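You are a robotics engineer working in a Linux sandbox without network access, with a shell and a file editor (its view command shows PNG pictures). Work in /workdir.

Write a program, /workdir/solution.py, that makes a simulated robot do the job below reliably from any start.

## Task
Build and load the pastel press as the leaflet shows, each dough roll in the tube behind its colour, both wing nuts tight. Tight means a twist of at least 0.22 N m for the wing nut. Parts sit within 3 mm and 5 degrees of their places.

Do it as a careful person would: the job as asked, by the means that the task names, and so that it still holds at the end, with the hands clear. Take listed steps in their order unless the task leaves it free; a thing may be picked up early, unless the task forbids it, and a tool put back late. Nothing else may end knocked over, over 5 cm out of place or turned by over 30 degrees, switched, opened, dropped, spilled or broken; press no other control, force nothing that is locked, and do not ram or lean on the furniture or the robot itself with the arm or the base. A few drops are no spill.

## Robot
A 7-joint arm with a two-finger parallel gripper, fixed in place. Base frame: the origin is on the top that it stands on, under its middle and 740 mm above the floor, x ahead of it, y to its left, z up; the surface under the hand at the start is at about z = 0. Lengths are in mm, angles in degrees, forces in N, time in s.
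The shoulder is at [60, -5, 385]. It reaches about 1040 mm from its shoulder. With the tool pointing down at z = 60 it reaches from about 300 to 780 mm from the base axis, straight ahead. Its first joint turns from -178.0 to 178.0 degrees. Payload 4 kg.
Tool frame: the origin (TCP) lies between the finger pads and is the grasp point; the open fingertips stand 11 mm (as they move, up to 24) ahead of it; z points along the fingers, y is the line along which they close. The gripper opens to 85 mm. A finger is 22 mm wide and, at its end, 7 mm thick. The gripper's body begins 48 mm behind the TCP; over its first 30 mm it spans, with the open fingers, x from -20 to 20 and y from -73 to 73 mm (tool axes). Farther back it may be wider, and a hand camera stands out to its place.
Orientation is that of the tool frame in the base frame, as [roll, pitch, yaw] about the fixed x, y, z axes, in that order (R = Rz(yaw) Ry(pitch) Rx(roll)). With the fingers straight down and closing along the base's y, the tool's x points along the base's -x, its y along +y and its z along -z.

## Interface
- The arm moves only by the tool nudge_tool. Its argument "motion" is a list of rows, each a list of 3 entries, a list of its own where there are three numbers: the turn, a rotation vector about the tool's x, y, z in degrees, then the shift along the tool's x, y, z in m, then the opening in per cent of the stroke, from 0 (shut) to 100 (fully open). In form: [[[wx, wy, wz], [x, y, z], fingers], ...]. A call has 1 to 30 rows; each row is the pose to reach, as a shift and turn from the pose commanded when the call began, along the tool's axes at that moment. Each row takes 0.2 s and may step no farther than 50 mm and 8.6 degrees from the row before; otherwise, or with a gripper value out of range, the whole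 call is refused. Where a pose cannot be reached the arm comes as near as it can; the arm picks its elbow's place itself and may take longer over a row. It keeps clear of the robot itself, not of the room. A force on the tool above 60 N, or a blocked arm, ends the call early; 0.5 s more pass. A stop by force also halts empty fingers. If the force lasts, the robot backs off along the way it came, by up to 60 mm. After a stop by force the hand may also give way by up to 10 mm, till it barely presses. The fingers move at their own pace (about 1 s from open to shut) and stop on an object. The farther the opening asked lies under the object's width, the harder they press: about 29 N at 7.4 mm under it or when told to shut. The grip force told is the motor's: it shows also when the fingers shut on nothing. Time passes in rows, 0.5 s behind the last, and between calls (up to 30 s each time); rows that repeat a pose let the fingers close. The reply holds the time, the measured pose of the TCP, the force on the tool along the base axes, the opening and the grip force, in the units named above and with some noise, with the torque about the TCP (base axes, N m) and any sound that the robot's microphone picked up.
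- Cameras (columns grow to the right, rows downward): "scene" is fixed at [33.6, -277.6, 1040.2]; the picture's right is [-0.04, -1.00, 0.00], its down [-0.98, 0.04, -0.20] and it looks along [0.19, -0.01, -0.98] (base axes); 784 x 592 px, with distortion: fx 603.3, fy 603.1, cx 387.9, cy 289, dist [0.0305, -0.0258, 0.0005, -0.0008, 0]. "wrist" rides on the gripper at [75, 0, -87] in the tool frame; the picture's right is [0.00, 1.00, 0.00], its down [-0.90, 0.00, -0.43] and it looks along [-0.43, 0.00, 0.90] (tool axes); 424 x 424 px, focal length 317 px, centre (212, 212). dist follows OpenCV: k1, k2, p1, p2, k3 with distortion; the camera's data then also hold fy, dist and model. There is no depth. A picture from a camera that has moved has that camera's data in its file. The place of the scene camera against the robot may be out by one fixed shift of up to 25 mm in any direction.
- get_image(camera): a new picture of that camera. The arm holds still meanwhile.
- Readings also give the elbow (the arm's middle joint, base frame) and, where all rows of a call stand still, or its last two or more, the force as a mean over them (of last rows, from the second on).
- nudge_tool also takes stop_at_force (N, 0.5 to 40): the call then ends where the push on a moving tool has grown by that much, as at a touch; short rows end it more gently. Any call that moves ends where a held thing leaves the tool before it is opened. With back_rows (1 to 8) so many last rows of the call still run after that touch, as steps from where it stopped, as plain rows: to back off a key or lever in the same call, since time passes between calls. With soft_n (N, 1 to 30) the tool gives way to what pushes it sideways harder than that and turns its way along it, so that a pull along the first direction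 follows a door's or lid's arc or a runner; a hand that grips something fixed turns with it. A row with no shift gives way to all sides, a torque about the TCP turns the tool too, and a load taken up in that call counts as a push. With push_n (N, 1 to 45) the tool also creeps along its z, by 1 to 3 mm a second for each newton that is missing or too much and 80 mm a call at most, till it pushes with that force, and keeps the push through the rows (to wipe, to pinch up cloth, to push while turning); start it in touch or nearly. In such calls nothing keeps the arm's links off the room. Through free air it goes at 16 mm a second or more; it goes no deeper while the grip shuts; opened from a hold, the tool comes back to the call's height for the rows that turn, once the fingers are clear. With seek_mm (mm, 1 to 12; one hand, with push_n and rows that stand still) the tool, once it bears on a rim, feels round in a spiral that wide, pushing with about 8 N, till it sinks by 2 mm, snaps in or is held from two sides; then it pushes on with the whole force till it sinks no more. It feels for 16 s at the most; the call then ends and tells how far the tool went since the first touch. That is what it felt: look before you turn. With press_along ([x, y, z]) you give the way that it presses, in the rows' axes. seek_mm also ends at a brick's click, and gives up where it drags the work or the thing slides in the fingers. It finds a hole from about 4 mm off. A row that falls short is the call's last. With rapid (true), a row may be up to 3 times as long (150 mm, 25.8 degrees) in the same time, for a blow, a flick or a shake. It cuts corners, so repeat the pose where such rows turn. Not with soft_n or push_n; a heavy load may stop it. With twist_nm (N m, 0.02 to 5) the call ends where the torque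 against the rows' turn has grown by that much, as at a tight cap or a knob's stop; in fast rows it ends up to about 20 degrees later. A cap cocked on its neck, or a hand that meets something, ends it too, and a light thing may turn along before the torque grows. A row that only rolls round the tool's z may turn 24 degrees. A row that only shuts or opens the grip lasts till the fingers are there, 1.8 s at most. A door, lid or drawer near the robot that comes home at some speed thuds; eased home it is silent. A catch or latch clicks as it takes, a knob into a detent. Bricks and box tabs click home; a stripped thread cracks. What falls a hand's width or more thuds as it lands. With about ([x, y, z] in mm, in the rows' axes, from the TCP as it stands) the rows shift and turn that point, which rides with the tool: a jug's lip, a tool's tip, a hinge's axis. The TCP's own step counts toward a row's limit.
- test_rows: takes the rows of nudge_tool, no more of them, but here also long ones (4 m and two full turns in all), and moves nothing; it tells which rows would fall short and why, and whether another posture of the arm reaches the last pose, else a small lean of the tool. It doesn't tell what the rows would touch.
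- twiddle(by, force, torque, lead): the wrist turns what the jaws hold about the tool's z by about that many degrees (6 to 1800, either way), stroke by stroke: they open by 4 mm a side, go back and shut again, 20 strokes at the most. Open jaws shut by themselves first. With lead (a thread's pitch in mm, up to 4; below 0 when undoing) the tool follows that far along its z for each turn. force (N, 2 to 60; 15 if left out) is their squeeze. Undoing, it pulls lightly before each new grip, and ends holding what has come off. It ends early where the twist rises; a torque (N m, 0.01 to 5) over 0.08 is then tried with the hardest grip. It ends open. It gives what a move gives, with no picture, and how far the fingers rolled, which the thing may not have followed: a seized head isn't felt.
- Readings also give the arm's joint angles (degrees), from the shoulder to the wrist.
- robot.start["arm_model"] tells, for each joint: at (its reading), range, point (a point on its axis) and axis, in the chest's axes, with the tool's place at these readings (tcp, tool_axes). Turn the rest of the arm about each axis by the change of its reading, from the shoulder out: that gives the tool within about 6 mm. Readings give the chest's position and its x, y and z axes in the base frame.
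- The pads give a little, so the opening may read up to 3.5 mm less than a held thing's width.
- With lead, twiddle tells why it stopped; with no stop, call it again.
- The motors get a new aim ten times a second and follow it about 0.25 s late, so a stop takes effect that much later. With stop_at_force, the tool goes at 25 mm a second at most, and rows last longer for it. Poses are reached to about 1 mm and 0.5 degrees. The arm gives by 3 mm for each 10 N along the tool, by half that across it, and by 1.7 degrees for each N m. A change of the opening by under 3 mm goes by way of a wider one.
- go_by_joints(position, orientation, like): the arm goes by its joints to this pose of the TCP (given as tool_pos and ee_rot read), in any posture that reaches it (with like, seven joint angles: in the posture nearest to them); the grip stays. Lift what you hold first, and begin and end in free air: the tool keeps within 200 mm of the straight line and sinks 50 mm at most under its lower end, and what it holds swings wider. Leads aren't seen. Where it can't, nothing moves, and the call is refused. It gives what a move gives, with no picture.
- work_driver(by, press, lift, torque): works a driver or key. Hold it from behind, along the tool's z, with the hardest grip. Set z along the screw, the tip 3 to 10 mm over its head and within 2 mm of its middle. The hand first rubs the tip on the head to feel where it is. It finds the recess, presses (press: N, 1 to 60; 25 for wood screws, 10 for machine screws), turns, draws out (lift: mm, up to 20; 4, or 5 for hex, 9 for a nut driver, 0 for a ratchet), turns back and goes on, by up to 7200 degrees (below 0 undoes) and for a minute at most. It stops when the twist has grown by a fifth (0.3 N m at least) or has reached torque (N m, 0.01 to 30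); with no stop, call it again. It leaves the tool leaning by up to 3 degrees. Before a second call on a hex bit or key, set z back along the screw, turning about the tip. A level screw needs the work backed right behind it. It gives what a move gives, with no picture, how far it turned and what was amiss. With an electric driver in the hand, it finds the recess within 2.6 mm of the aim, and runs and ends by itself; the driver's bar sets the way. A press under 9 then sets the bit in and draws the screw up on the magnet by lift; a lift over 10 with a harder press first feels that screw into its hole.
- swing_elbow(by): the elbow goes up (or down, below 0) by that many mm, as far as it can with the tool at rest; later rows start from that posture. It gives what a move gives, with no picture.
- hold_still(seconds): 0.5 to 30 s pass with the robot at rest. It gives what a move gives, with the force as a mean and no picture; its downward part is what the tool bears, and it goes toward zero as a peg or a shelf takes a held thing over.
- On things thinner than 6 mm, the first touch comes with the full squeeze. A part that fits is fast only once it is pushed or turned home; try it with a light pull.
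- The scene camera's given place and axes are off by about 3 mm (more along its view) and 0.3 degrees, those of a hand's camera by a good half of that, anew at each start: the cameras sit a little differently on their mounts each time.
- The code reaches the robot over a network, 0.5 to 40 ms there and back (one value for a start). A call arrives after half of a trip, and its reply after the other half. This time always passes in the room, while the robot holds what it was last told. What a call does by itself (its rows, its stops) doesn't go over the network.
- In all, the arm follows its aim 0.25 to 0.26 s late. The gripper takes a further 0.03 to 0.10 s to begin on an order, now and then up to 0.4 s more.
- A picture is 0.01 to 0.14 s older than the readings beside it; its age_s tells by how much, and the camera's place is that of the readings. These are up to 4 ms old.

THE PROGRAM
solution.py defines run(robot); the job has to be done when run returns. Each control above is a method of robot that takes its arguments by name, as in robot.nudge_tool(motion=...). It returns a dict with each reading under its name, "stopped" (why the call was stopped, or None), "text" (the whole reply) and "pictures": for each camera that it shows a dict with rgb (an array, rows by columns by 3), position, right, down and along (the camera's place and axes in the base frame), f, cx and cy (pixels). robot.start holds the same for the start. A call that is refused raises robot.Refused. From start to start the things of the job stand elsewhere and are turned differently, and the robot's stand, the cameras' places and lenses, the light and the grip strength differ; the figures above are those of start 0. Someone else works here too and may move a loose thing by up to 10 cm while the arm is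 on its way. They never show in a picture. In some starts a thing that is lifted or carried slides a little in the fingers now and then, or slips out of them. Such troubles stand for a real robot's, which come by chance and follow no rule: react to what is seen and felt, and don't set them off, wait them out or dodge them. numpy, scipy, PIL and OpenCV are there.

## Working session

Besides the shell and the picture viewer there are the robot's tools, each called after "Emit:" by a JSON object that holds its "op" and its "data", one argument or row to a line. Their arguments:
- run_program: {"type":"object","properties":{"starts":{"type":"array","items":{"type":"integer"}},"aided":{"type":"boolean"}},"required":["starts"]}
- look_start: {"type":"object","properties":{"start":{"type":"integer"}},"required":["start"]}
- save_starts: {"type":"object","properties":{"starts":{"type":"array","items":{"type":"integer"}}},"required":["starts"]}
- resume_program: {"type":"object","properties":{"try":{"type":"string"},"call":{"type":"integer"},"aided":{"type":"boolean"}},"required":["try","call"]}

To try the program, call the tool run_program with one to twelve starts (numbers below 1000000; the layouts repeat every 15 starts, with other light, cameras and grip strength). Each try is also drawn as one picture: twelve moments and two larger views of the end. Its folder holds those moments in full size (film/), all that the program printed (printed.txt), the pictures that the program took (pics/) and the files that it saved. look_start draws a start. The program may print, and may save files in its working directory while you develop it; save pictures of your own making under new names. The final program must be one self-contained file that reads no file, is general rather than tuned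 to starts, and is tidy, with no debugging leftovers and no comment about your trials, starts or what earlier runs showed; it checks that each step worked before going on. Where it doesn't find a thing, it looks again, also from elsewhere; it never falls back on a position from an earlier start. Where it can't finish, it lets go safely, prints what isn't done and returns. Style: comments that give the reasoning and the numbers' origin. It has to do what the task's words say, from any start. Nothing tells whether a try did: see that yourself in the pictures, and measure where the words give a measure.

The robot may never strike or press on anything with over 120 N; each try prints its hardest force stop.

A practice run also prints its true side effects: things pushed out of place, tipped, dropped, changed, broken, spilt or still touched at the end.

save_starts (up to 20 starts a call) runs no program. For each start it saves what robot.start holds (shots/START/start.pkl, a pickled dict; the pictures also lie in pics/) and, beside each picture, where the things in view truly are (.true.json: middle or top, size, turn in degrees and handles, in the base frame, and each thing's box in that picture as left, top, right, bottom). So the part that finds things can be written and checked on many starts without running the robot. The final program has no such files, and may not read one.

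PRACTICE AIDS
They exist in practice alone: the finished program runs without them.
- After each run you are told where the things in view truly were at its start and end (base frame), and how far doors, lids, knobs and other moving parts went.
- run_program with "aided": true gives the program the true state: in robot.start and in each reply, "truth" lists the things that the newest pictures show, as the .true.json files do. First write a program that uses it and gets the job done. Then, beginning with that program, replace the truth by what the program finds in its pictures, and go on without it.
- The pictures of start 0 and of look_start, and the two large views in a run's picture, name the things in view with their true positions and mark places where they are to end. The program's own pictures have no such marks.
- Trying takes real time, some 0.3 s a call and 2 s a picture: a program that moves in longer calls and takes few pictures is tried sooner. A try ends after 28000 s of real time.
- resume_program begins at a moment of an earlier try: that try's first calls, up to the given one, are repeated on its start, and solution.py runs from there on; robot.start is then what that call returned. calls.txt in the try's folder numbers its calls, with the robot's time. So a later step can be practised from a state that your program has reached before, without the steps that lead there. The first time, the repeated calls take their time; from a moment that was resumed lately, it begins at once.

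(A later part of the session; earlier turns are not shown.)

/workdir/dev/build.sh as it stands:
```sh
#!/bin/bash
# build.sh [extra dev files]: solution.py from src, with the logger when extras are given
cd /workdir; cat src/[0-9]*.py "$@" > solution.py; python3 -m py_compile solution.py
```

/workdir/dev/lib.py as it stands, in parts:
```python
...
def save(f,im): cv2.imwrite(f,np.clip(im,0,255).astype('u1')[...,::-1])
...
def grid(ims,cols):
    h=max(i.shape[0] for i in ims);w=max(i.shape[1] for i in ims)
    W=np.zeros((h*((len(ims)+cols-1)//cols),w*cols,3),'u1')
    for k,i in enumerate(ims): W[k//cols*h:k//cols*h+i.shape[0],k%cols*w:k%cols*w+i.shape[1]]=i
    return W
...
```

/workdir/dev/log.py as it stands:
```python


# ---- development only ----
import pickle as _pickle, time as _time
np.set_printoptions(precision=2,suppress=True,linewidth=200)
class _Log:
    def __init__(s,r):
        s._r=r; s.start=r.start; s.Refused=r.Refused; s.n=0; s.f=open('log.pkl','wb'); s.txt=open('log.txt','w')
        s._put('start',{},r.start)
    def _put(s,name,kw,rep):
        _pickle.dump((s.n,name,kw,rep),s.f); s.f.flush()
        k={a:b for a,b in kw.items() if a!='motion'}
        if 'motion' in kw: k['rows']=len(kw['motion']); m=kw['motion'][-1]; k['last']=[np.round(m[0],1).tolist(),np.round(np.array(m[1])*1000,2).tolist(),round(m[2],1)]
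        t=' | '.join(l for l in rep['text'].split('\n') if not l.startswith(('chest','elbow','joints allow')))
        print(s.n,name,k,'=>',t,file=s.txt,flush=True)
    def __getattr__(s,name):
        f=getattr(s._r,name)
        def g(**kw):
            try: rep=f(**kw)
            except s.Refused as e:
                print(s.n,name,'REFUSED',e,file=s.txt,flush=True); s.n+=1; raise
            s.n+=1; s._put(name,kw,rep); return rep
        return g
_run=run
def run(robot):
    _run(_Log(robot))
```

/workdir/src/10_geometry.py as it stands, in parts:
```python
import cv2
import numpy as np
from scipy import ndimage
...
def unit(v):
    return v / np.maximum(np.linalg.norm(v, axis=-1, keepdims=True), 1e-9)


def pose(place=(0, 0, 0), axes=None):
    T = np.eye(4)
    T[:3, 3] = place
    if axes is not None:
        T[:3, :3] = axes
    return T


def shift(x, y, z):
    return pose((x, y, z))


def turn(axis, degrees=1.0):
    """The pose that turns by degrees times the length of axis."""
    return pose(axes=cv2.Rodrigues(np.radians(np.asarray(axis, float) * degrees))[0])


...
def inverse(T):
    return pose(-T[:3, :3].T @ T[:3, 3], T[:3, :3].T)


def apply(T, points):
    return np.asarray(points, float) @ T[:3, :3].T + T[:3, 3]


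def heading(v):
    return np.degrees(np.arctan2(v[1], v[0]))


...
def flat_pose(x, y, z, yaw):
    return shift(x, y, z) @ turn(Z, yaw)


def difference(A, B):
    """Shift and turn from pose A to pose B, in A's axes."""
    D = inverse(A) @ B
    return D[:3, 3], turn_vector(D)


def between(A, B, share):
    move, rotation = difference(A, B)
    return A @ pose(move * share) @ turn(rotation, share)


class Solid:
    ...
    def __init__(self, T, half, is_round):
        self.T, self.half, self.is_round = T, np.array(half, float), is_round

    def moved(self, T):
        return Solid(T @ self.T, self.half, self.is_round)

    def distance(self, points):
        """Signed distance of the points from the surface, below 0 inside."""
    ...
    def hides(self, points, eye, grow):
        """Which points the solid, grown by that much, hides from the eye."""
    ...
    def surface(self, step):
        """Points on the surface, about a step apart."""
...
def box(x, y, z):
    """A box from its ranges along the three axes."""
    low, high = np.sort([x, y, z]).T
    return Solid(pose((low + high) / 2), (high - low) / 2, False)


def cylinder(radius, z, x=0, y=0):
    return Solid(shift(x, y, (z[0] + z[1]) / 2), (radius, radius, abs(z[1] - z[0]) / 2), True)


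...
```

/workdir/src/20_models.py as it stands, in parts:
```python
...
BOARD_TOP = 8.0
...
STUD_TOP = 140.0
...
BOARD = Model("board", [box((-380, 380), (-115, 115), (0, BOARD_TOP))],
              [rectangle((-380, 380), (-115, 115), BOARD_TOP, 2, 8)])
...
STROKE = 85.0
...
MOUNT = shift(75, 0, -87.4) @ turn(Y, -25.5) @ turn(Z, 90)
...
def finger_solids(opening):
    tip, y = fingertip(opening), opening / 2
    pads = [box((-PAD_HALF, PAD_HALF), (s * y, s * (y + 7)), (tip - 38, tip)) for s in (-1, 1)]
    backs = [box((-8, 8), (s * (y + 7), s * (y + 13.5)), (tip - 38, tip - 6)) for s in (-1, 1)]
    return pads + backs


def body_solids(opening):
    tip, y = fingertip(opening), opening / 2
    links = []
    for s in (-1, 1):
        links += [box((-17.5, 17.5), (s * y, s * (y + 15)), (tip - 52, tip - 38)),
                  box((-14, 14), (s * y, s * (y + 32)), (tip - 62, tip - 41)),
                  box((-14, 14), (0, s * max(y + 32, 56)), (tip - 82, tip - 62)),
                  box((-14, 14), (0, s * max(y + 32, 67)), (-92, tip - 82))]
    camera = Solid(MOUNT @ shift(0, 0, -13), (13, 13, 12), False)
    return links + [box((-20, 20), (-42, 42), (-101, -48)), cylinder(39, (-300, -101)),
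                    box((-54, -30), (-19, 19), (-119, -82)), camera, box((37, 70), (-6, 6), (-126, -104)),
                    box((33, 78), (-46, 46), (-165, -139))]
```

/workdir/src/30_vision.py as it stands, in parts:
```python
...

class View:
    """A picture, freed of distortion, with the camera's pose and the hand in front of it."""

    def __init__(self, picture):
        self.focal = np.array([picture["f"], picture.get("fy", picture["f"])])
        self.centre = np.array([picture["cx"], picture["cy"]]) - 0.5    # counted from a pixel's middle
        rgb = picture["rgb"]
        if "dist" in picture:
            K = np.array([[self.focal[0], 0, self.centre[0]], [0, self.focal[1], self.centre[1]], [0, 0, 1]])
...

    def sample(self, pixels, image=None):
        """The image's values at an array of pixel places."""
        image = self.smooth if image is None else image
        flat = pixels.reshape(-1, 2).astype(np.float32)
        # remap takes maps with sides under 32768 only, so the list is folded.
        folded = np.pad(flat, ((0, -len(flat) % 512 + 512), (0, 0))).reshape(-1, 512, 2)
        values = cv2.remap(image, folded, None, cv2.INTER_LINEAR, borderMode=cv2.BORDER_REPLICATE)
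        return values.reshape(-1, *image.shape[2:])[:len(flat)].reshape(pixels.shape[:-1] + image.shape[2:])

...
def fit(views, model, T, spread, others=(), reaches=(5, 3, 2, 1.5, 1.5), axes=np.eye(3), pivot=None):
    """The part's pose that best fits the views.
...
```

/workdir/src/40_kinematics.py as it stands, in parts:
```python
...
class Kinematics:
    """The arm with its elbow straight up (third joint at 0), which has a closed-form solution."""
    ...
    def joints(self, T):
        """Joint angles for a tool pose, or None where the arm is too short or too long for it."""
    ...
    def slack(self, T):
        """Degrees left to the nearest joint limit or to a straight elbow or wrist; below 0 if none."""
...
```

```bash
cd /workdir; grep -o "last.*grip_width: [0-9.]*" runs/007_start2/log.txt | sed -n 5,9p | sed 's/=>.*grip_width/ /'
python3 - <<'E'
s=open('/workdir/src/30_vision.py').read()
a=s.index('class View:'); b=s.index('    def sample(')
new='''class Camera:
    """A pinhole camera at a pose, with the solids of the hand in front of it."""

    def __init__(self, T, focal, centre, size, hand=()):
        self.T, self.focal, self.centre, self.size, self.hand = T, focal, centre, size, list(hand)

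    @property
    def eye(self):
        return self.T[:3, 3]

    def project(self, points):
        p = (points - self.eye) @ self.T[:3, :3]
        return p[..., :2] / np.maximum(p[..., 2:], 1.0) * self.focal + self.centre

    def ray(self, pixels):
        p = (np.asarray(pixels, float) - self.centre) / self.focal
        return np.concatenate([p, np.ones_like(p[..., :1])], -1) @ self.T[:3, :3].T

    def on_level(self, pixels, z):
        d = self.ray(pixels)
        return self.eye + d * (z - self.eye[2]) / np.minimum(d[..., 2:], -1e-3)

    def inside(self, pixels, border=3):
        return ((pixels > border) & (pixels < self.size - 1 - border)).all(-1)

    def sees(self, points, others=()):
        """Which points are in the picture and hidden neither by the hand nor by other solids."""
        seen = self.inside(self.project(points))
        if not seen.any():
            return seen
        # Only solids that reach into the cone from the eye round the points can hide any.
        rays = unit(points[seen] - self.eye)
        middle = unit(rays.mean(0))
        cone = np.arccos(min((rays @ middle).min(), 1))
        for solids, grow in ((self.hand, 1.5), (others, -0.4)):
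            for solid in solids:
                to = solid.T[:3, 3] - self.eye
                far = np.sqrt(to @ to)
                if far < solid.radius + 3 or np.arccos(to @ middle / far * 0.999999) < cone + np.arcsin((solid.radius + 3) / far):
                    seen[seen] = ~solid.hides(points[seen], self.eye, grow)
        return seen


class View(Camera):
    """A picture, freed of distortion, with its camera."""

    def __init__(self, picture):
        u, _, vt = np.linalg.svd(np.c_[picture["right"], picture["down"], picture["along"]])
        self.given = pose(picture["position"], u @ vt)
        rgb = picture["rgb"]
        focal = np.array([picture["f"], picture.get("fy", picture["f"])])
        centre = np.array([picture["cx"], picture["cy"]]) - 0.5    # counted from a pixel's middle
        super().__init__(self.given, focal, centre, np.array(rgb.shape[1::-1]))
        if "dist" in picture:
            K = np.array([[focal[0], 0, centre[0]], [0, focal[1], centre[1]], [0, 0, 1]])
            rgb = cv2.undistort(rgb, K, np.array(picture["dist"], float))
        self.rgb = rgb.astype(np.float32)
        self.smooth = cv2.GaussianBlur(self.rgb, (0, 0), 0.6)

    @property
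    def tool(self):
        """The tool's pose when a picture of the hand camera was taken."""
        return self.given @ inverse(MOUNT)

'''
s=s[:a]+new+s[b:]
open('/workdir/src/30_vision.py','w').write(s)
s=open('/workdir/src/10_geometry.py').read()
s=s.replace('''np.array(half, float), is_round
''','''np.array(half, float), is_round
        self.radius = np.sqrt(self.half @ self.half)
''')
s=s.replace("import cv2\n","from functools import lru_cache\n\nimport cv2\n")
open('/workdir/src/10_geometry.py','w').write(s)
s=open('/workdir/src/20_models.py').read()
s=s.replace('''box((33, 78), (-46, 46), (-165, -139))]
''','''box((33, 78), (-46, 46), (-165, -139)), cylinder(55, (-360, -230))]


def hand_in_view(tool, opening):
    """The parts of the hand that its camera can see: the fingers and their first links."""
    return [s.moved(tool) for s in finger_solids(opening) + body_solids(opening)[:8]]


@lru_cache(maxsize=None)
def hand_points(opening):
    """Points on the hand, and the room that each is to keep beyond what the fingers keep."""
    fingers = np.vstack([s.surface(4.5) for s in finger_solids(opening)])
    body = np.vstack([s.surface(10.0 if s.half[2] < 50 else 25.0) for s in body_solids(opening)])
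    # The body's measures are less sure than the fingers', and its points lie farther apart.
    return np.vstack([fingers, body]), np.r_[np.zeros(len(fingers)), np.full(len(body), 4.0)]
''')
open('/workdir/src/20_models.py','w').write(s)
E
cat > src/50_arm.py <<'E'
# ---------------------------------------------------------------------------
# Moving: poses in the base frame are turned into rows for the robot.
# ---------------------------------------------------------------------------

class Trouble(Exception):
    """A step did not work out; it may be tried again."""


def straight(A, B, step=25.0):
    """Poses from A (left out) to B, that many mm and at most 8 degrees apart."""
    move, rotation = difference(A, B)
    n = int(max(np.linalg.norm(move) / step, np.linalg.norm(rotation) / 8) + 0.999) or 1
    return [between(A, B, k / n) for k in range(1, n + 1)]


class Arm:
    """The robot, with its newest readings."""

    def __init__(self, robot):
        self.robot = robot
        start = robot.start
        self.kinematics = Kinematics(start["arm_model"], np.array(start["chest position"]))
        self.lens = View(start["pictures"]["wrist"])
        self.correction = np.eye(4)     # of the hand camera's given pose
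        # The tool's reading lies a fixed fraction of a mm off the frame of the camera's poses.
        self.offset = self.lens.tool[:3, 3] - start["tool_pos"]
        self.read(start)
        self.asked = min(self.opening, STROKE)
        self.aim = self.T               # where the motors' present order would take a free tool

    def read(self, reply):
        axes = Rotation.from_euler("xyz", reply["ee_rot"], degrees=True).as_matrix()
        self.T = pose(reply["tool_pos"] + self.offset, axes)
        self.opening = reply["grip_width"]
        self.force = np.array(reply.get("mean force", reply["contact_force"]))
        self.torque = np.array(reply["wrist_torque"])
        self.joints = np.array(reply["joint angles"])
        self.stopped = reply["stopped"]

    def call(self, poses, **options):
        """One call through the poses. True if the last one was reached."""
        rows = [[list(rotation), list(move / 1000), 100 * self.asked / STROKE]
                for move, rotation in (difference(self.aim, T) for T in poses)]
        self.read(self.robot.nudge_tool(motion=rows, **options))
        miss, twist = (np.linalg.norm(v) for v in difference(poses[-1], self.T))
        reached = not self.stopped and miss < 4 and twist < 2.5
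        # A move ends with a steady error and a fresh one of about 0.3 mm. Taking over a third
        # of each small miss learns the first without chasing the second.
        self.aim = between(poses[-1], self.T, 0.35 if miss < 1.2 else 0.8) if reached else self.T
        return reached

    def follow(self, poses, **options):
        """Goes through any number of poses; False if stopped on the way."""
        while poses:
            # Taking over a miss must not make the first row too long, and a turn vector ends at 180.
            poses = straight(self.aim, poses[0], 48) + poses[1:]
            n = 1
            while n < min(len(poses), 30) and np.linalg.norm(difference(self.aim, poses[n])[1]) < 165:
                n += 1
            if not self.call(poses[:n], **options):
                return False
            poses = poses[n:]
        return True

    def line(self, T, step=25.0, **options):
        return self.follow(straight(self.aim, T, step), **options)

    def set_fingers(self, opening):
        self.asked = float(np.clip(opening, 0, STROKE))
        self.read(self.robot.nudge_tool(motion=[[[0, 0, 0], [0, 0, 0], 100 * self.asked / STROKE]] * 2))

    def level_elbow(self):
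        """The robot lets its elbow drift sideways; the ways are planned with it straight up."""
        if abs(self.joints[2]) > 12:
            self.read(self.robot.swing_elbow(by=300))
            self.aim = between(self.aim, self.T, 0.8)

    def camera(self, T, opening):
        """The hand camera as it would stand with the tool at T."""
        return Camera(T @ MOUNT, self.lens.focal, self.lens.centre, self.lens.size, hand_in_view(T, opening))

    def picture(self, camera="wrist"):
        view = View(self.robot.get_image(camera=camera)["pictures"][camera])
        if camera == "wrist":
            view.T = view.given @ self.correction
            view.hand = hand_in_view(view.tool, self.opening)
        return view
E
cat > src/55_room.py <<'E'
# ---------------------------------------------------------------------------
# The room: what stands where, whether the hand fits, and ways from pose to pose.
# ---------------------------------------------------------------------------

SAFE_LEVEL = BOARD_TOP + STUD_TOP + 25    # over the studs, wherever the press may have been put

# The robot's own stand: plate, pedestal, pole with its flange, and the arm's column.
STAND = [box((-105, 105), (-120, 230), (68, 102)), cylinder(115, (0, 70)),
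         cylinder(45, (100, 1500), -65, 175), cylinder(50, (100, 440), 60, 0)]
TABLE = box((-3000, 3000), (-3000, 3000), (-100, 0))


class Load:
    """The hand at one opening and what it holds, as points in the tool frame."""

    def __init__(self, opening, thing=None, grip=None):
        self.points, self.spare = hand_points(round(opening))
        self.thing = thing
        if thing is not None:
            carried = apply(inverse(grip), thing.model.surface)
            self.points = np.vstack([self.points, carried])
            self.spare = np.r_[self.spare, np.zeros(len(carried))]

    def lowest(self, T):
        return (self.points @ T[2, :3]).min() + T[2, 3]


class Room:
    def __init__(self, kinematics):
        self.kinematics = kinematics
        self.fixed = STAND + [TABLE]
        self.things = []

    def solids(self, *but):
        return [s for t in self.things if t not in but for s in t.solids()]

    def gap(self, poses, load, *but, enough=-np.inf):
        """The least room round the load at these poses, up to 30 mm; it stops under enough."""
        solids = self.fixed + self.solids(load.thing, *but)
        middles, radii = np.array([s.T[:3, 3] for s in solids]), np.array([s.radius for s in solids])
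        least = 30.0
        for T in poses:
            points = apply(T, load.points)
            low, high = points.min(0), points.max(0)
            apart = np.linalg.norm(np.clip(middles, low, high) - middles, axis=1) - radii
            for i in np.flatnonzero(apart < least + 4):
                near = (np.abs(points - middles[i]) < radii[i] + least + 4).all(1)
                if near.any():
                    least = min(least, (solids[i].distance(points[near]) - load.spare[near]).min())
                    if least < enough:
                        return least
        return least

    def free(self, poses, load, margin, *but):
        return (all(self.kinematics.slack(T) > 0 for T in poses)
                and self.gap(poses, load, *but, enough=margin) >= margin)

    def swing(self, A, B, step):
        """Poses from A to B with the joints turning evenly, which keeps them within their limits."""
        a, b = self.kinematics.joints(A), self.kinematics.joints(B)
        if a is None or b is None:
            return straight(A, B, step)
        fine = [self.kinematics.tool(q) for q in np.linspace(a, b, 12)]
        longest = max(max(np.linalg.norm(move) / step, np.linalg.norm(rotation) / 7.5)
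                      for move, rotation in map(difference, fine, fine[1:]))
        return [self.kinematics.tool(q) for q in np.linspace(a, b, int(11 * longest) + 2)[1:]]

    def way_up(self, T, load, level=SAFE_LEVEL):
        """Corners of a way from T to where the load is over that level, or None."""
        rise = level - load.lowest(T)
        if rise <= 0:
            return [T]
        margin = min(self.gap([T], load), 8) - 1
        outward = heading(T[:3, 3] - self.kinematics.shoulder)
        # Straight up; else slanting, as close to the shoulder or far from it; else out from under
        # something first.
        for level_first, aside in ((0, 0), (0, 50), (0, 110), (1, 40), (1, 90), (1, 150)):
            for bearing in (0, 180, 45, -45, 90, -90, 135, -135)[:8 if aside else 1]:
                side = pose(apply(turn(Z, outward + bearing), aside * X))
                corners = [T] + [side @ T] * level_first + [shift(0, 0, rise) @ side @ T]
                poses = [P for A, B in zip(corners, corners[1:]) for P in straight(A, B, 14)]
                if self.free(poses[-1:], load, 10) and self.free(poses, load, margin):
                    return corners
        return None

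    def way(self, A, B, load, step):
        """Poses from A to B that keep the load clear of everything, or None."""
        if difference(A, B)[0] @ difference(A, B)[0] < 150 ** 2 or min(load.lowest(A), load.lowest(B)) > SAFE_LEVEL:
            direct = self.swing(A, B, 20)
            if self.gap(direct, load, enough=12) >= 12:
                return self.swing(A, B, step)
        for level in SAFE_LEVEL + np.array([0, 60, 120]):
            up, down = self.way_up(A, load, level), self.way_up(B, load, level)
            if up and down and self.gap(self.swing(up[-1], down[-1], 25), load, enough=8) >= 8:
                # The arm cuts corners by what it lags, a row or two, so each corner is held.
                poses = [P for C, D in zip(up, up[1:]) for P in straight(C, D, 25) + [D]]
                poses += self.swing(up[-1], down[-1], step) + [down[-1]]
                return poses + [P for C, D in zip(down[::-1], down[-2::-1]) for P in straight(C, D, 25) + [D]]
        return None
E
cat > dev/exp2.py <<'E'
def level_picture(view, z, middle, half, step):
    ticks = np.arange(-half, half + step / 2, step)
    places = np.stack(np.broadcast_arrays(middle[0] + ticks[None], middle[1] + ticks[:, None], z), -1)
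    pixels = view.project(places)
    return places, view.sample(pixels), view.inside(pixels)
def find_board(view):
    step=8
    places, rgb, seen = level_picture(view, BOARD_TOP, (200,0), 1000, step)
    warm = np.clip((rgb[...,0]-rgb[...,1])/(rgb.sum(2)+30)/0.03,-1,1)*seen
    ticks=np.arange(-60,61)*step
    u,v=np.meshgrid(ticks,ticks)
    best=(-9,None)
    for yaw in range(0,180,2):
        p=apply(turn(Z,-yaw),np.stack([u,v,0*u],-1))
        out=(np.abs(p[...,:2])-BOARD.size[:2]/2).max(-1)
        inner,ring=(out<0)&(out>-50),(out>0)&(out<40)
        k=(inner/inner.sum()-1.5*ring/ring.sum()).astype(np.float32)
        sc=cv2.filter2D(warm,-1,k,borderType=cv2.BORDER_CONSTANT)
        i=np.unravel_index(sc.argmax(),sc.shape)
        if sc[i]>best[0]: best=(sc[i],flat_pose(*places[i][:2],0,yaw))
    T=fit([view],BOARD,best[1],(15,15,0.01,0.01,0.01,2),reaches=(8,5,3,2,1.5))
    return T if apply(inverse(T),(0,0,0))[1]<0 else T@turn(Z,180)
def view_pose(arm,room,target,distance):
    load=Load(STROKE); opts=[]
    now=arm.kinematics.joints(arm.aim)
    for lean in (0,12,24,36):
        for az in range(0,360,30) if lean else [0]:
            for roll in range(0,360,30):
                T=pose(target)@turn(Z,az)@turn(Y,lean)@shift(0,0,distance)@turn(Z,roll)@turn(X,180)@inverse(MOUNT)
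                if arm.kinematics.slack(T)>5:
                    opts.append((lean+0.05*np.abs(arm.kinematics.joints(T)-now).max(),T))
    for c,T in sorted(opts,key=lambda o:o[0]):
        if room.free([T],load,20): return T
def run(robot):
    arm=Arm(robot); room=Room(arm.kinematics)
    B=find_board(View(robot.start['pictures']['scene']))
    room.fixed.append(box((-1200,1200),(0,330),(-250,0)).moved(B@shift(0,160,0)@turn(X,55)))
    arm.level_elbow()
    for x,y in ((300,30),(0,30),(-300,30),(-300,-150),(0,-150),(300,-150)):
        T=view_pose(arm,room,apply(B,(x,y,0)),390)
        if T is None: print('no view',x,y); continue
        w=room.way(arm.aim,T,Load(STROKE),45)
        ok=arm.follow(w)
        print(x,y,ok,len(w),arm.joints[2],end='; ')
        arm.level_elbow()
        print(arm.joints[2],np.round(difference(T,arm.T)[0],1))
        arm.picture()
    arm.picture('scene')
E
dev/build.sh dev/exp2.py dev/log.py
```

```text
last': [[0.0, 0.0, 0.0], [0.0, 0.0, 0.0], 100]}  : 85.4
last': [[0.0, 0.0, 0.0], [0.0, 0.0, 0.0], 50]}  : 42.9
last': [[0.0, 0.0, 0.0], [0.0, 0.0, 0.0], 70]}  : 60.2
last': [[0.0, 0.0, 0.0], [0.09, 0.05, 0.0], 70]}  : 60.2
last': [[0.0, 0.0, 0.0], [0.09, 0.05, 0.0], 70]}  : 60.2
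```

Emit:
{"op": "run_program", "data": {
  "starts": [15,16,18],
  "aided": true
}}

```text
start 15: the program ran to its end; ended at 19 s after 17 calls; force stops 0; side effects: none; picture: runs/008_start15/film.png
truly, at the start (base frame, mm): pastel press base middle [150.0, -217.0, 76.0], turned -156.0 degrees; plaster slab middle [182.0, 0.0, 16.0], turned -90.0 degrees; mould block middle [262.0, 5.0, 19.0], turned -90.0 degrees; pressure bar middle [332.0, 0.0, 16.0], turned -90.0 degrees; mould tube middle [300.0, -427.0, 36.0], turned -90.0 degrees; yellow dough roll middle [184.0, -531.0, 27.0], turned -90.0 degrees; ram middle [-5.0, -313.0, 20.0], turned 93.0 degrees; mould tube middle [300.0, -479.0, 36.0], turned -90.0 degrees; blue dough roll middle [184.0, -427.0, 27.0], turned -90.0 degrees; ram middle [112.0, -503.0, 20.0], turned -40.0 degrees; mould tube middle [300.0, -531.0, 36.0], turned -90.0 degrees; brown dough roll middle [184.0, -583.0, 27.0], turned -90.0 degrees; ram middle [412.0, -504.0, 20.0], turned -103.0 degrees; mould tube middle [300.0, -583.0, 36.0], turned -90.0 degrees; white dough roll middle [184.0, -479.0, 27.0], turned -90.0 degrees; ram middle [267.0, -661.0, 20.0], turned -126.0 degrees
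truly, at the end (base frame, mm): pastel press base middle [150.0, -217.0, 76.0], turned -156.0 degrees; plaster slab middle [182.0, 0.0, 16.0], turned -90.0 degrees; mould block middle [262.0, 5.0, 19.0], turned -90.0 degrees; pressure bar middle [332.0, 0.0, 16.0], turned -90.0 degrees; mould tube middle [300.0, -427.0, 36.0], turned -90.0 degrees; yellow dough roll middle [184.0, -531.0, 27.0], turned -90.0 degrees; ram middle [-5.0, -313.0, 20.0], turned 93.0 degrees; mould tube middle [300.0, -479.0, 36.0], turned -90.0 degrees; blue dough roll middle [184.0, -427.0, 27.0], turned -90.0 degrees; ram middle [112.0, -503.0, 20.0], turned -40.0 degrees; mould tube middle [300.0, -531.0, 36.0], turned -90.0 degrees; brown dough roll middle [184.0, -583.0, 27.0], turned -90.0 degrees; ram middle [412.0, -504.0, 20.0], turned -103.0 degrees; mould tube middle [300.0, -583.0, 36.0], turned -90.0 degrees; white dough roll middle [184.0, -479.0, 27.0], turned -90.0 degrees; ram middle [267.0, -661.0, 20.0], turned -126.0 degrees
300 30 True 6 6.7; 6.7 [-0.3  0.1  1.2]
0 30 True 8 3.4; 3.4 [ 1.3  1.7 -0.8]
-300 30 True 8 -15.2; -15.2 [ 0.3 -1.1 -0.1]
-300 -150 True 3 -18.2; -18.1 [-0.  -0.2  0.6]
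0 -150 True 8 13.0; 12.9 [-0.1 -0.1  1.1]
300 -150 True 8 14.6; 14.6 [-1.1 -0.8 -0.5]

start 16: the program ran to its end; ended at 25 s after 18 calls; force stops 0; side effects: none; picture: runs/008_start16/film.png
truly, at the start (base frame, mm): pastel press base middle [401.0, -94.0, 78.0], turned -45.0 degrees; plaster slab middle [222.0, -58.0, 14.0], turned -138.0 degrees; mould block middle [252.0, 118.0, 19.0], turned -45.0 degrees; pressure bar middle [332.0, 134.0, 16.0], turned 128.0 degrees; mould tube middle [585.0, -161.0, 36.0], turned -45.0 degrees; yellow dough roll middle [576.0, -316.0, 27.0], turned -45.0 degrees; ram middle [347.0, -300.0, 20.0], turned -70.0 degrees; mould tube middle [622.0, -197.0, 36.0], turned -45.0 degrees; blue dough roll middle [503.0, -243.0, 27.0], turned -45.0 degrees; ram middle [523.0, -383.0, 20.0], turned -57.0 degrees; mould tube middle [658.0, -234.0, 36.0], turned -45.0 degrees; brown dough roll middle [613.0, -353.0, 27.0], turned -45.0 degrees; ram middle [295.0, -175.0, 20.0], turned -168.0 degrees; mould tube middle [695.0, -271.0, 36.0], turned -45.0 degrees; white dough roll middle [540.0, -279.0, 27.0], turned -45.0 degrees; ram middle [513.0, -173.0, 28.0], turned 31.0 degrees
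truly, at the end (base frame, mm): pastel press base middle [401.0, -94.0, 78.0], turned -45.0 degrees; plaster slab middle [222.0, -58.0, 14.0], turned -138.0 degrees; mould block middle [252.0, 118.0, 19.0], turned -45.0 degrees; pressure bar middle [332.0, 134.0, 16.0], turned 128.0 degrees; mould tube middle [585.0, -161.0, 36.0], turned -45.0 degrees; yellow dough roll middle [576.0, -316.0, 27.0], turned -45.0 degrees; mould tube middle [622.0, -197.0, 36.0], turned -45.0 degrees; blue dough roll middle [503.0, -243.0, 27.0], turned -45.0 degrees; ram middle [523.0, -383.0, 20.0], turned -57.0 degrees; mould tube middle [658.0, -234.0, 36.0], turned -45.0 degrees; brown dough roll middle [613.0, -353.0, 27.0], turned -45.0 degrees; mould tube middle [695.0, -271.0, 36.0], turned -45.0 degrees; white dough roll middle [540.0, -279.0, 27.0], turned -45.0 degrees; ram middle [513.0, -173.0, 28.0], turned 31.0 degrees; wing nut middle [443.0, 19.0, 20.0], turned -65.0 degrees; wing nut middle [514.0, -52.0, 20.0], turned -25.0 degrees
300 30 True 18 1.0; 1.0 [ 0.3  2.8 -0.6]
0 30 True 9 -11.4; -11.4 [0.7 0.2 1.7]
-300 30 True 8 -29.8; -29.7 [ 1.7 -0.9  1.1]
-300 -150 True 5 -32.7; -12.1 [ 0.7 -1.6 -1.2]
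0 -150 True 13 23.6; 23.6 [ 2.   3.  -0.1]
300 -150 True 9 32.0; 25.7 [-1.1 -0.1 -0.7]

start 18: the program ran to its end; ended at 21 s after 15 calls; force stops 0; side effects: none; picture: runs/008_start18/film.png
truly, at the start (base frame, mm): pastel press base middle [512.0, 49.0, 70.0], turned -16.0 degrees; plaster slab middle [277.0, 125.0, 14.0], turned -120.0 degrees; mould block middle [95.0, 262.0, 19.0], turned 0.0 degrees; pressure bar middle [100.0, 332.0, 16.0], turned 0.0 degrees; mould tube middle [527.0, 300.0, 36.0], turned 0.0 degrees; yellow dough roll middle [631.0, 184.0, 27.0], turned 0.0 degrees; ram middle [696.0, 50.0, 20.0], turned 88.0 degrees; mould tube middle [579.0, 300.0, 36.0], turned 0.0 degrees; blue dough roll middle [527.0, 184.0, 27.0], turned 0.0 degrees; ram middle [600.0, 362.0, 28.0], turned 136.0 degrees; mould tube middle [631.0, 300.0, 36.0], turned 0.0 degrees; brown dough roll middle [683.0, 184.0, 27.0], turned 0.0 degrees; ram middle [453.0, 229.0, 28.0], turned -156.0 degrees; mould tube middle [683.0, 300.0, 36.0], turned 0.0 degrees; white dough roll middle [579.0, 184.0, 27.0], turned 0.0 degrees; ram middle [750.0, 288.0, 20.0], turned -2.0 degrees
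truly, at the end (base frame, mm): pastel press base middle [512.0, 49.0, 70.0], turned -16.0 degrees; mould block middle [95.0, 262.0, 19.0], turned 0.0 degrees; pressure bar middle [100.0, 332.0, 16.0], turned 0.0 degrees; mould tube middle [527.0, 300.0, 36.0], turned 0.0 degrees; yellow dough roll middle [631.0, 184.0, 27.0], turned 0.0 degrees; ram middle [696.0, 50.0, 20.0], turned 88.0 degrees; mould tube middle [579.0, 300.0, 36.0], turned 0.0 degrees; blue dough roll middle [527.0, 184.0, 27.0], turned 0.0 degrees; ram middle [600.0, 362.0, 28.0], turned 136.0 degrees; mould tube middle [631.0, 300.0, 36.0], turned 0.0 degrees; brown dough roll middle [683.0, 184.0, 27.0], turned 0.0 degrees; ram middle [453.0, 229.0, 28.0], turned -156.0 degrees; mould tube middle [683.0, 300.0, 36.0], turned 0.0 degrees; white dough roll middle [579.0, 184.0, 27.0], turned 0.0 degrees; ram middle [750.0, 288.0, 20.0], turned -2.0 degrees; wing nut middle [245.0, 315.0, 20.0], turned 109.0 degrees
300 30 True 13 5.5; 5.5 [-0.4 -0.2  0.3]
0 30 True 7 -6.9; -6.9 [ 0.2 -0.3 -1.4]
-300 30 True 8 -24.6; -24.6 [-2.8  0.5  0.9]
-300 -150 True 9 -28.7; -28.7 [0.3 1.1 1. ]
0 -150 True 9 -0.4; -0.4 [1.8 1.2 0.5]
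300 -150 True 9 11.3; 11.3 [ 0.5 -1.4 -0.5]
```

```bash
cd /workdir; cat >> dev/lib.py <<'E'
def records(run):
    f=open(glob.glob(f'/workdir/runs/{run}*')[0]+'/log.pkl','rb') if not run.startswith('/') else open(run+'/log.pkl','rb')
    while True:
        try: yield pickle.load(f)
        except Exception: return
def reading(r): return pose(r['tool_pos'],Rotation.from_euler('xyz',r['ee_rot'],degrees=True).as_matrix())
E
python3 - <<'E'
import sys; sys.path.insert(0,'/workdir/dev')
from lib import *
for run in ('008_start16','008_start18'):
    for n,name,kw,r in records(run):
        if n==0: k=Kinematics(r['arm_model'],np.array(r['chest position']))
        if 'tool_pos' in r:
            q=k.joints(reading(r)); print(n,name[:6],r['t'],np.round(q),np.round(np.array(r['joint angles'])-q), r['text'][-90:] if name=='swing_elbow' else '')
print([t for t in r['truth'] if 'nut' in t['name']])
E
```

```text
0 start 0.0 [ 27.  23.   0. 106.   0.  51. 153.] [-23.   4. -32.  -1.  17.   2. -16.] 
1 swing_ 2.5 [ 27.  23.   0. 106.   0.  51. 153.] [-16.   2. -22.  -1.  11.   1. -11.] sition: [-0.1, 0.0, 384.9]
chest axes: [[1.0, 0.0, 0.0], [0.0, 1.0, 0.0], [0.0, 0.0, 1.0]]
2 nudge_ 6.9 [-39.  53.   0.  52. -26.  80. 104.] [ 0. -0.  1.  0. -1.  0.  0.] 
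4 nudge_ 9.7 [-22.  33.   0.  93. -16.  76. 149.] [ -7.   1. -11.  -0.   5.  -1.  -5.] 
6 nudge_ 12.4 [ 16.  13.   0. 125. -21.  61. 147.] [-25.   3. -30.  -1.   7.  -3.  -9.] 
7 swing_ 13.2 [ 16.  13.   0. 125. -21.  61. 147.] [-25.   3. -30.  -1.   7.  -3. -10.] sition: [-0.1, 0.0, 384.9]
chest axes: [[1.0, 0.0, 0.0], [0.0, 1.0, 0.0], [0.0, 0.0, 1.0]]
9 nudge_ 15.0 [ 29.  15.   0. 131.  -7.  67. 154.] [-27.   3. -33.  -1.   6.  -1. -12.] 
10 swing_ 16.6 [ 29.  15.   0. 131.  -7.  67. 154.] [-10.   1. -12.  -0.   2.  -0.  -4.] sition: [-0.1, 0.0, 384.9]
chest axes: [[1.0, 0.0, 0.0], [0.0, 1.0, 0.0], [0.0, 0.0, 1.0]]
12 nudge_ 20.8 [-54.  25.   0. 107. -15.  70. 152.] [17.  1. 24.  1. -8.  3. 10.] 
13 swing_ 21.7 [-54.  25.   0. 107. -15.  70. 152.] [17.  1. 24.  1. -8.  3. 10.] sition: [-0.1, 0.0, 384.9]
chest axes: [[1.0, 0.0, 0.0], [0.0, 1.0, 0.0], [0.0, 0.0, 1.0]]
15 nudge_ 24.3 [-56.  42.   0.  75. -28.  65.  99.] [ 17.   2.  32.   1. -21.  10.  13.] 
16 swing_ 25.4 [-56.  41.   0.  76. -29.  64.  99.] [ 14.   1.  26.   1. -17.   8.  11.] sition: [-0.1, 0.0, 384.9]
chest axes: [[1.0, 0.0, 0.0], [0.0, 1.0, 0.0], [0.0, 0.0, 1.0]]
0 start 0.0 [ 53.  27.   0.  95.  -0.  58. 127.] [-5.  0. -7. -0.  4.  0. -3.] 
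1 nudge_ 4.8 [ 13.  46.   0.  67. -28.  64.  88.] [ 3. -0.  6.  0. -4.  1.  3.] 
3 nudge_ 7.3 [ 24.  22.   0. 110. -32.  55. 116.] [-5.  0. -7. -0.  3. -1. -3.] 
5 nudge_ 9.9 [ 61.   7.   0. 134. -38.  45. 118.] [-22.   1. -25.  -1.   4.  -3.  -5.] 
6 swing_ 10.8 [ 61.   7.   0. 134. -38.  45. 118.] [-22.   1. -25.  -1.   4.  -3.  -5.] ition: [-0.1, -0.0, 384.8]
chest axes: [[1.0, 0.0, 0.0], [0.0, 1.0, 0.0], [0.0, 0.0, 1.0]]
8 nudge_ 13.4 [ 60.   5.   0. 137. -14.  61. 159.] [-27.   2. -29.  -1.   2.  -1.  -4.] 
9 swing_ 14.3 [ 60.   5.   0. 136. -14.  61. 159.] [-27.   2. -29.  -1.   2.  -1.  -4.] ition: [-0.1, -0.0, 384.8]
chest axes: [[1.0, 0.0, 0.0], [0.0, 1.0, 0.0], [0.0, 0.0, 1.0]]
11 nudge_ 17.8 [  6.  26.   0. 105. -15.  71. 152.] [-0. -0. -0.  0.  0. -0. -0.] 
13 nudge_ 20.4 [ -4.  44.   0.  71. -27.  70. 104.] [ 6.  0. 11.  0. -8.  3.  5.] 
[{'name': 'wing nut', 'centre': [245.0, 315.0, 20.0], 'size': [48.0, 22.0, 24.0], 'yaw': 109.0, 'tilt': 0, 'foot_top_z': [8.0, 32.0]}]
```

```bash
cd /workdir; cat > dev/sv.py <<'E'
import sys; sys.path.insert(0,'/workdir/dev')
from lib import *
ims=[]
for run in sys.argv[2:]:
    for n,name,kw,r in records(run):
        if name=='get_image' and 'wrist' in r['pictures']: ims.append(r['pictures']['wrist']['rgb'])
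save('v/a.png',grid(ims,int(sys.argv[1])))
E
python3 dev/sv.py 4 008_start16 008_start18
```

```text
(no output)
```

View /workdir/v/a.png

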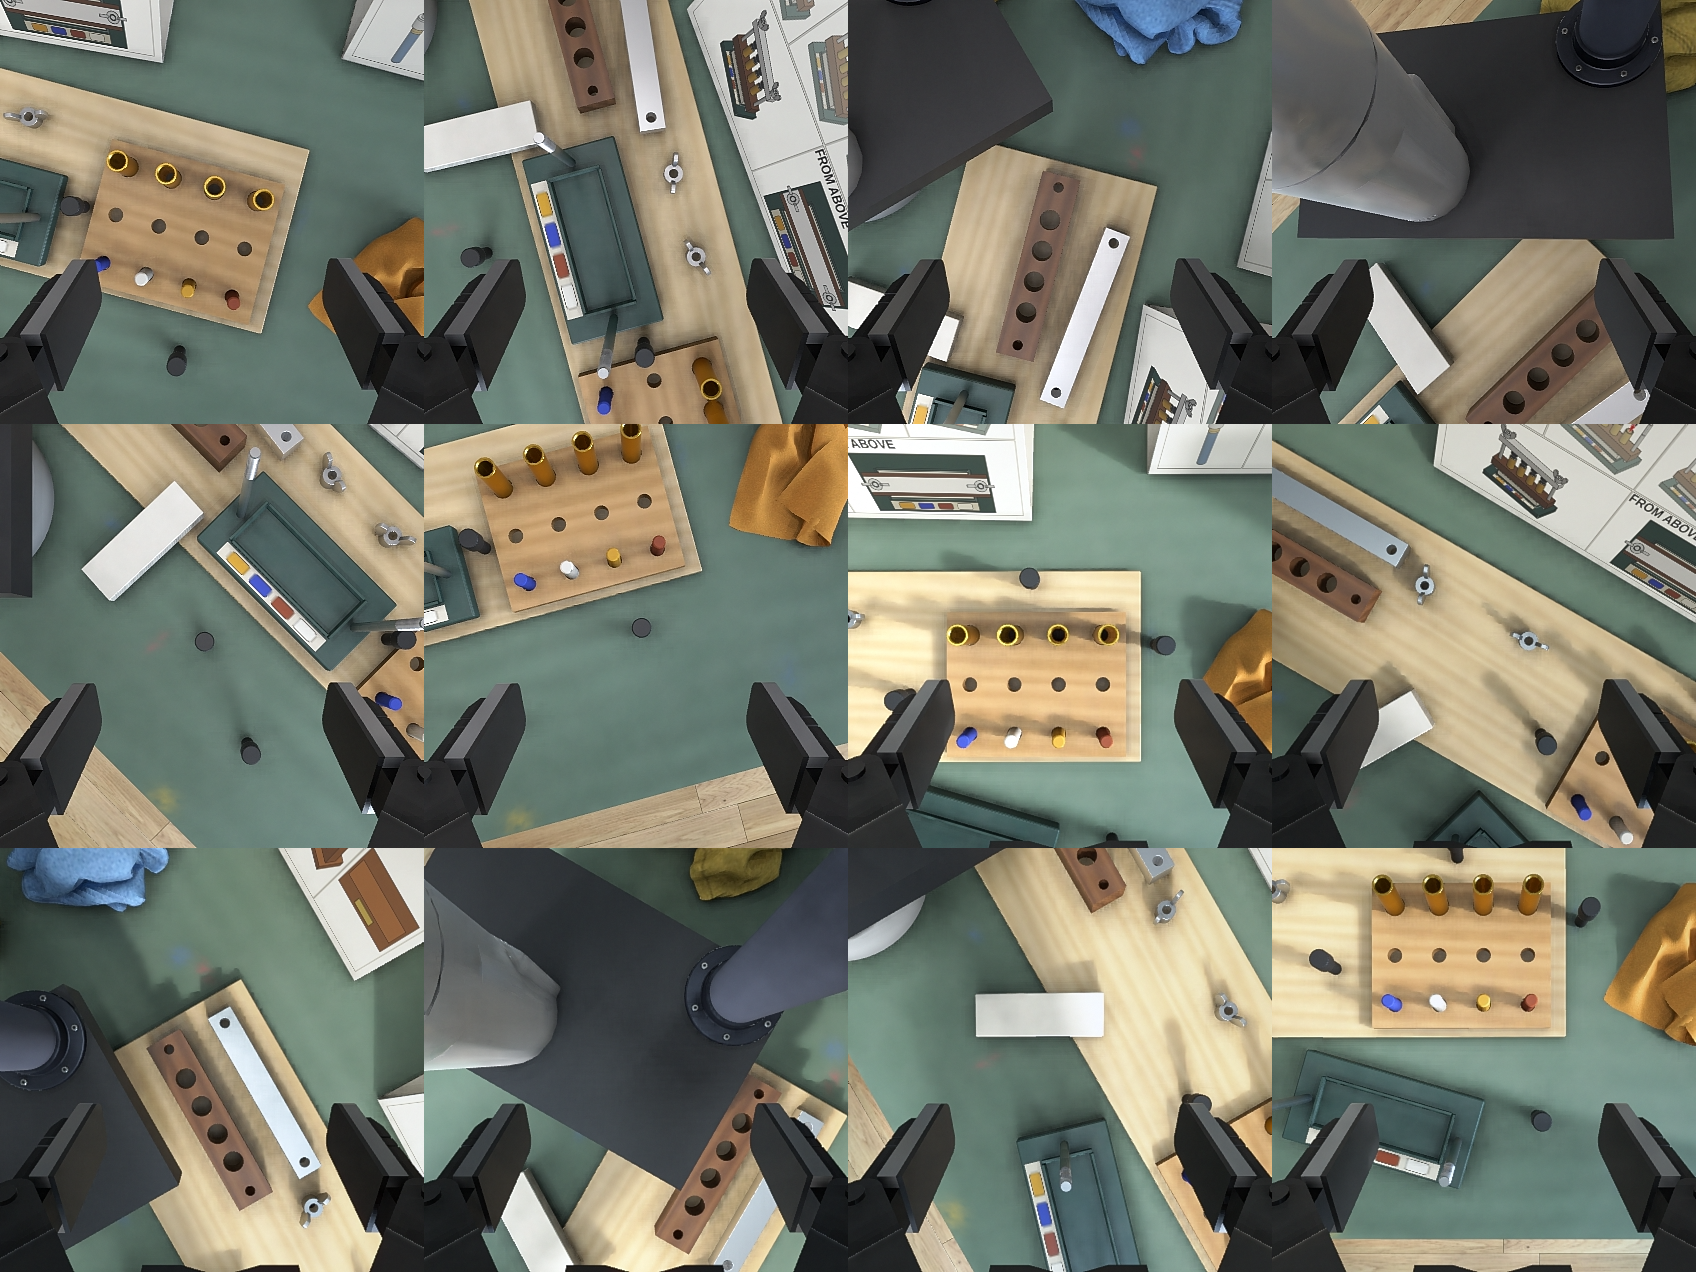

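```bash
cd /workdir; python3 - <<'E'
s=open('src/50_arm.py').read()
a=s.index('    def level_elbow'); b=s.index('    def camera(')
s=s[:a]+s[b:]
s=s.replace('''        """Goes through any number of poses; False if stopped on the way."""
''','''        """Goes through any number of poses and comes to rest; False if stopped on the way."""
        poses = poses + poses[-1:] * 2
''')
s=s.replace('''            if not self.call(poses[:n], **options):
                return False
            poses = poses[n:]
''','''            if not self.call(poses[:n] + poses[n - 1:n] * (2 if n < len(poses) else 0), **options):
                return False
            poses = poses[n:]
''').replace("min(len(poses), 30)","min(len(poses), 28)")
s=s.replace('''        poses = poses + poses[-1:] * 2
''','').replace("poses[n - 1:n] * (2 if n < len(poses) else 0)","[poses[n - 1]] * 2")
s=s.replace('''            if not self.call(poses[:n] +''','''            # The last row is held, as the arm is still up to 3 mm behind when a fast call ends.
            if not self.call(poses[:n] +''')
open('src/50_arm.py','w').write(s)
s=open('dev/exp2.py').read()
s=s.replace("    arm.level_elbow()\n    for","    for").replace("        arm.level_elbow()\n","")
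s=s.replace("        T=view_pose(arm,room,apply(B,(x,y,0)),390)","        if STAND[0].distance(apply(B,(x,y,85)))<20: continue\n        T=view_pose(arm,room,apply(B,(x,y,0)),390)")
s=s.replace("        print(x,y,ok,len(w),arm.joints[2],end='; ')\n","").replace("        print(arm.joints[2],np.round(difference(T,arm.T)[0],1))","        print(ok,np.round(difference(T,arm.T)[0],1),end='')")
open('dev/exp2.py','w').write(s)
E
dev/build.sh dev/exp2.py dev/log.py
```

```text
(no output)
```

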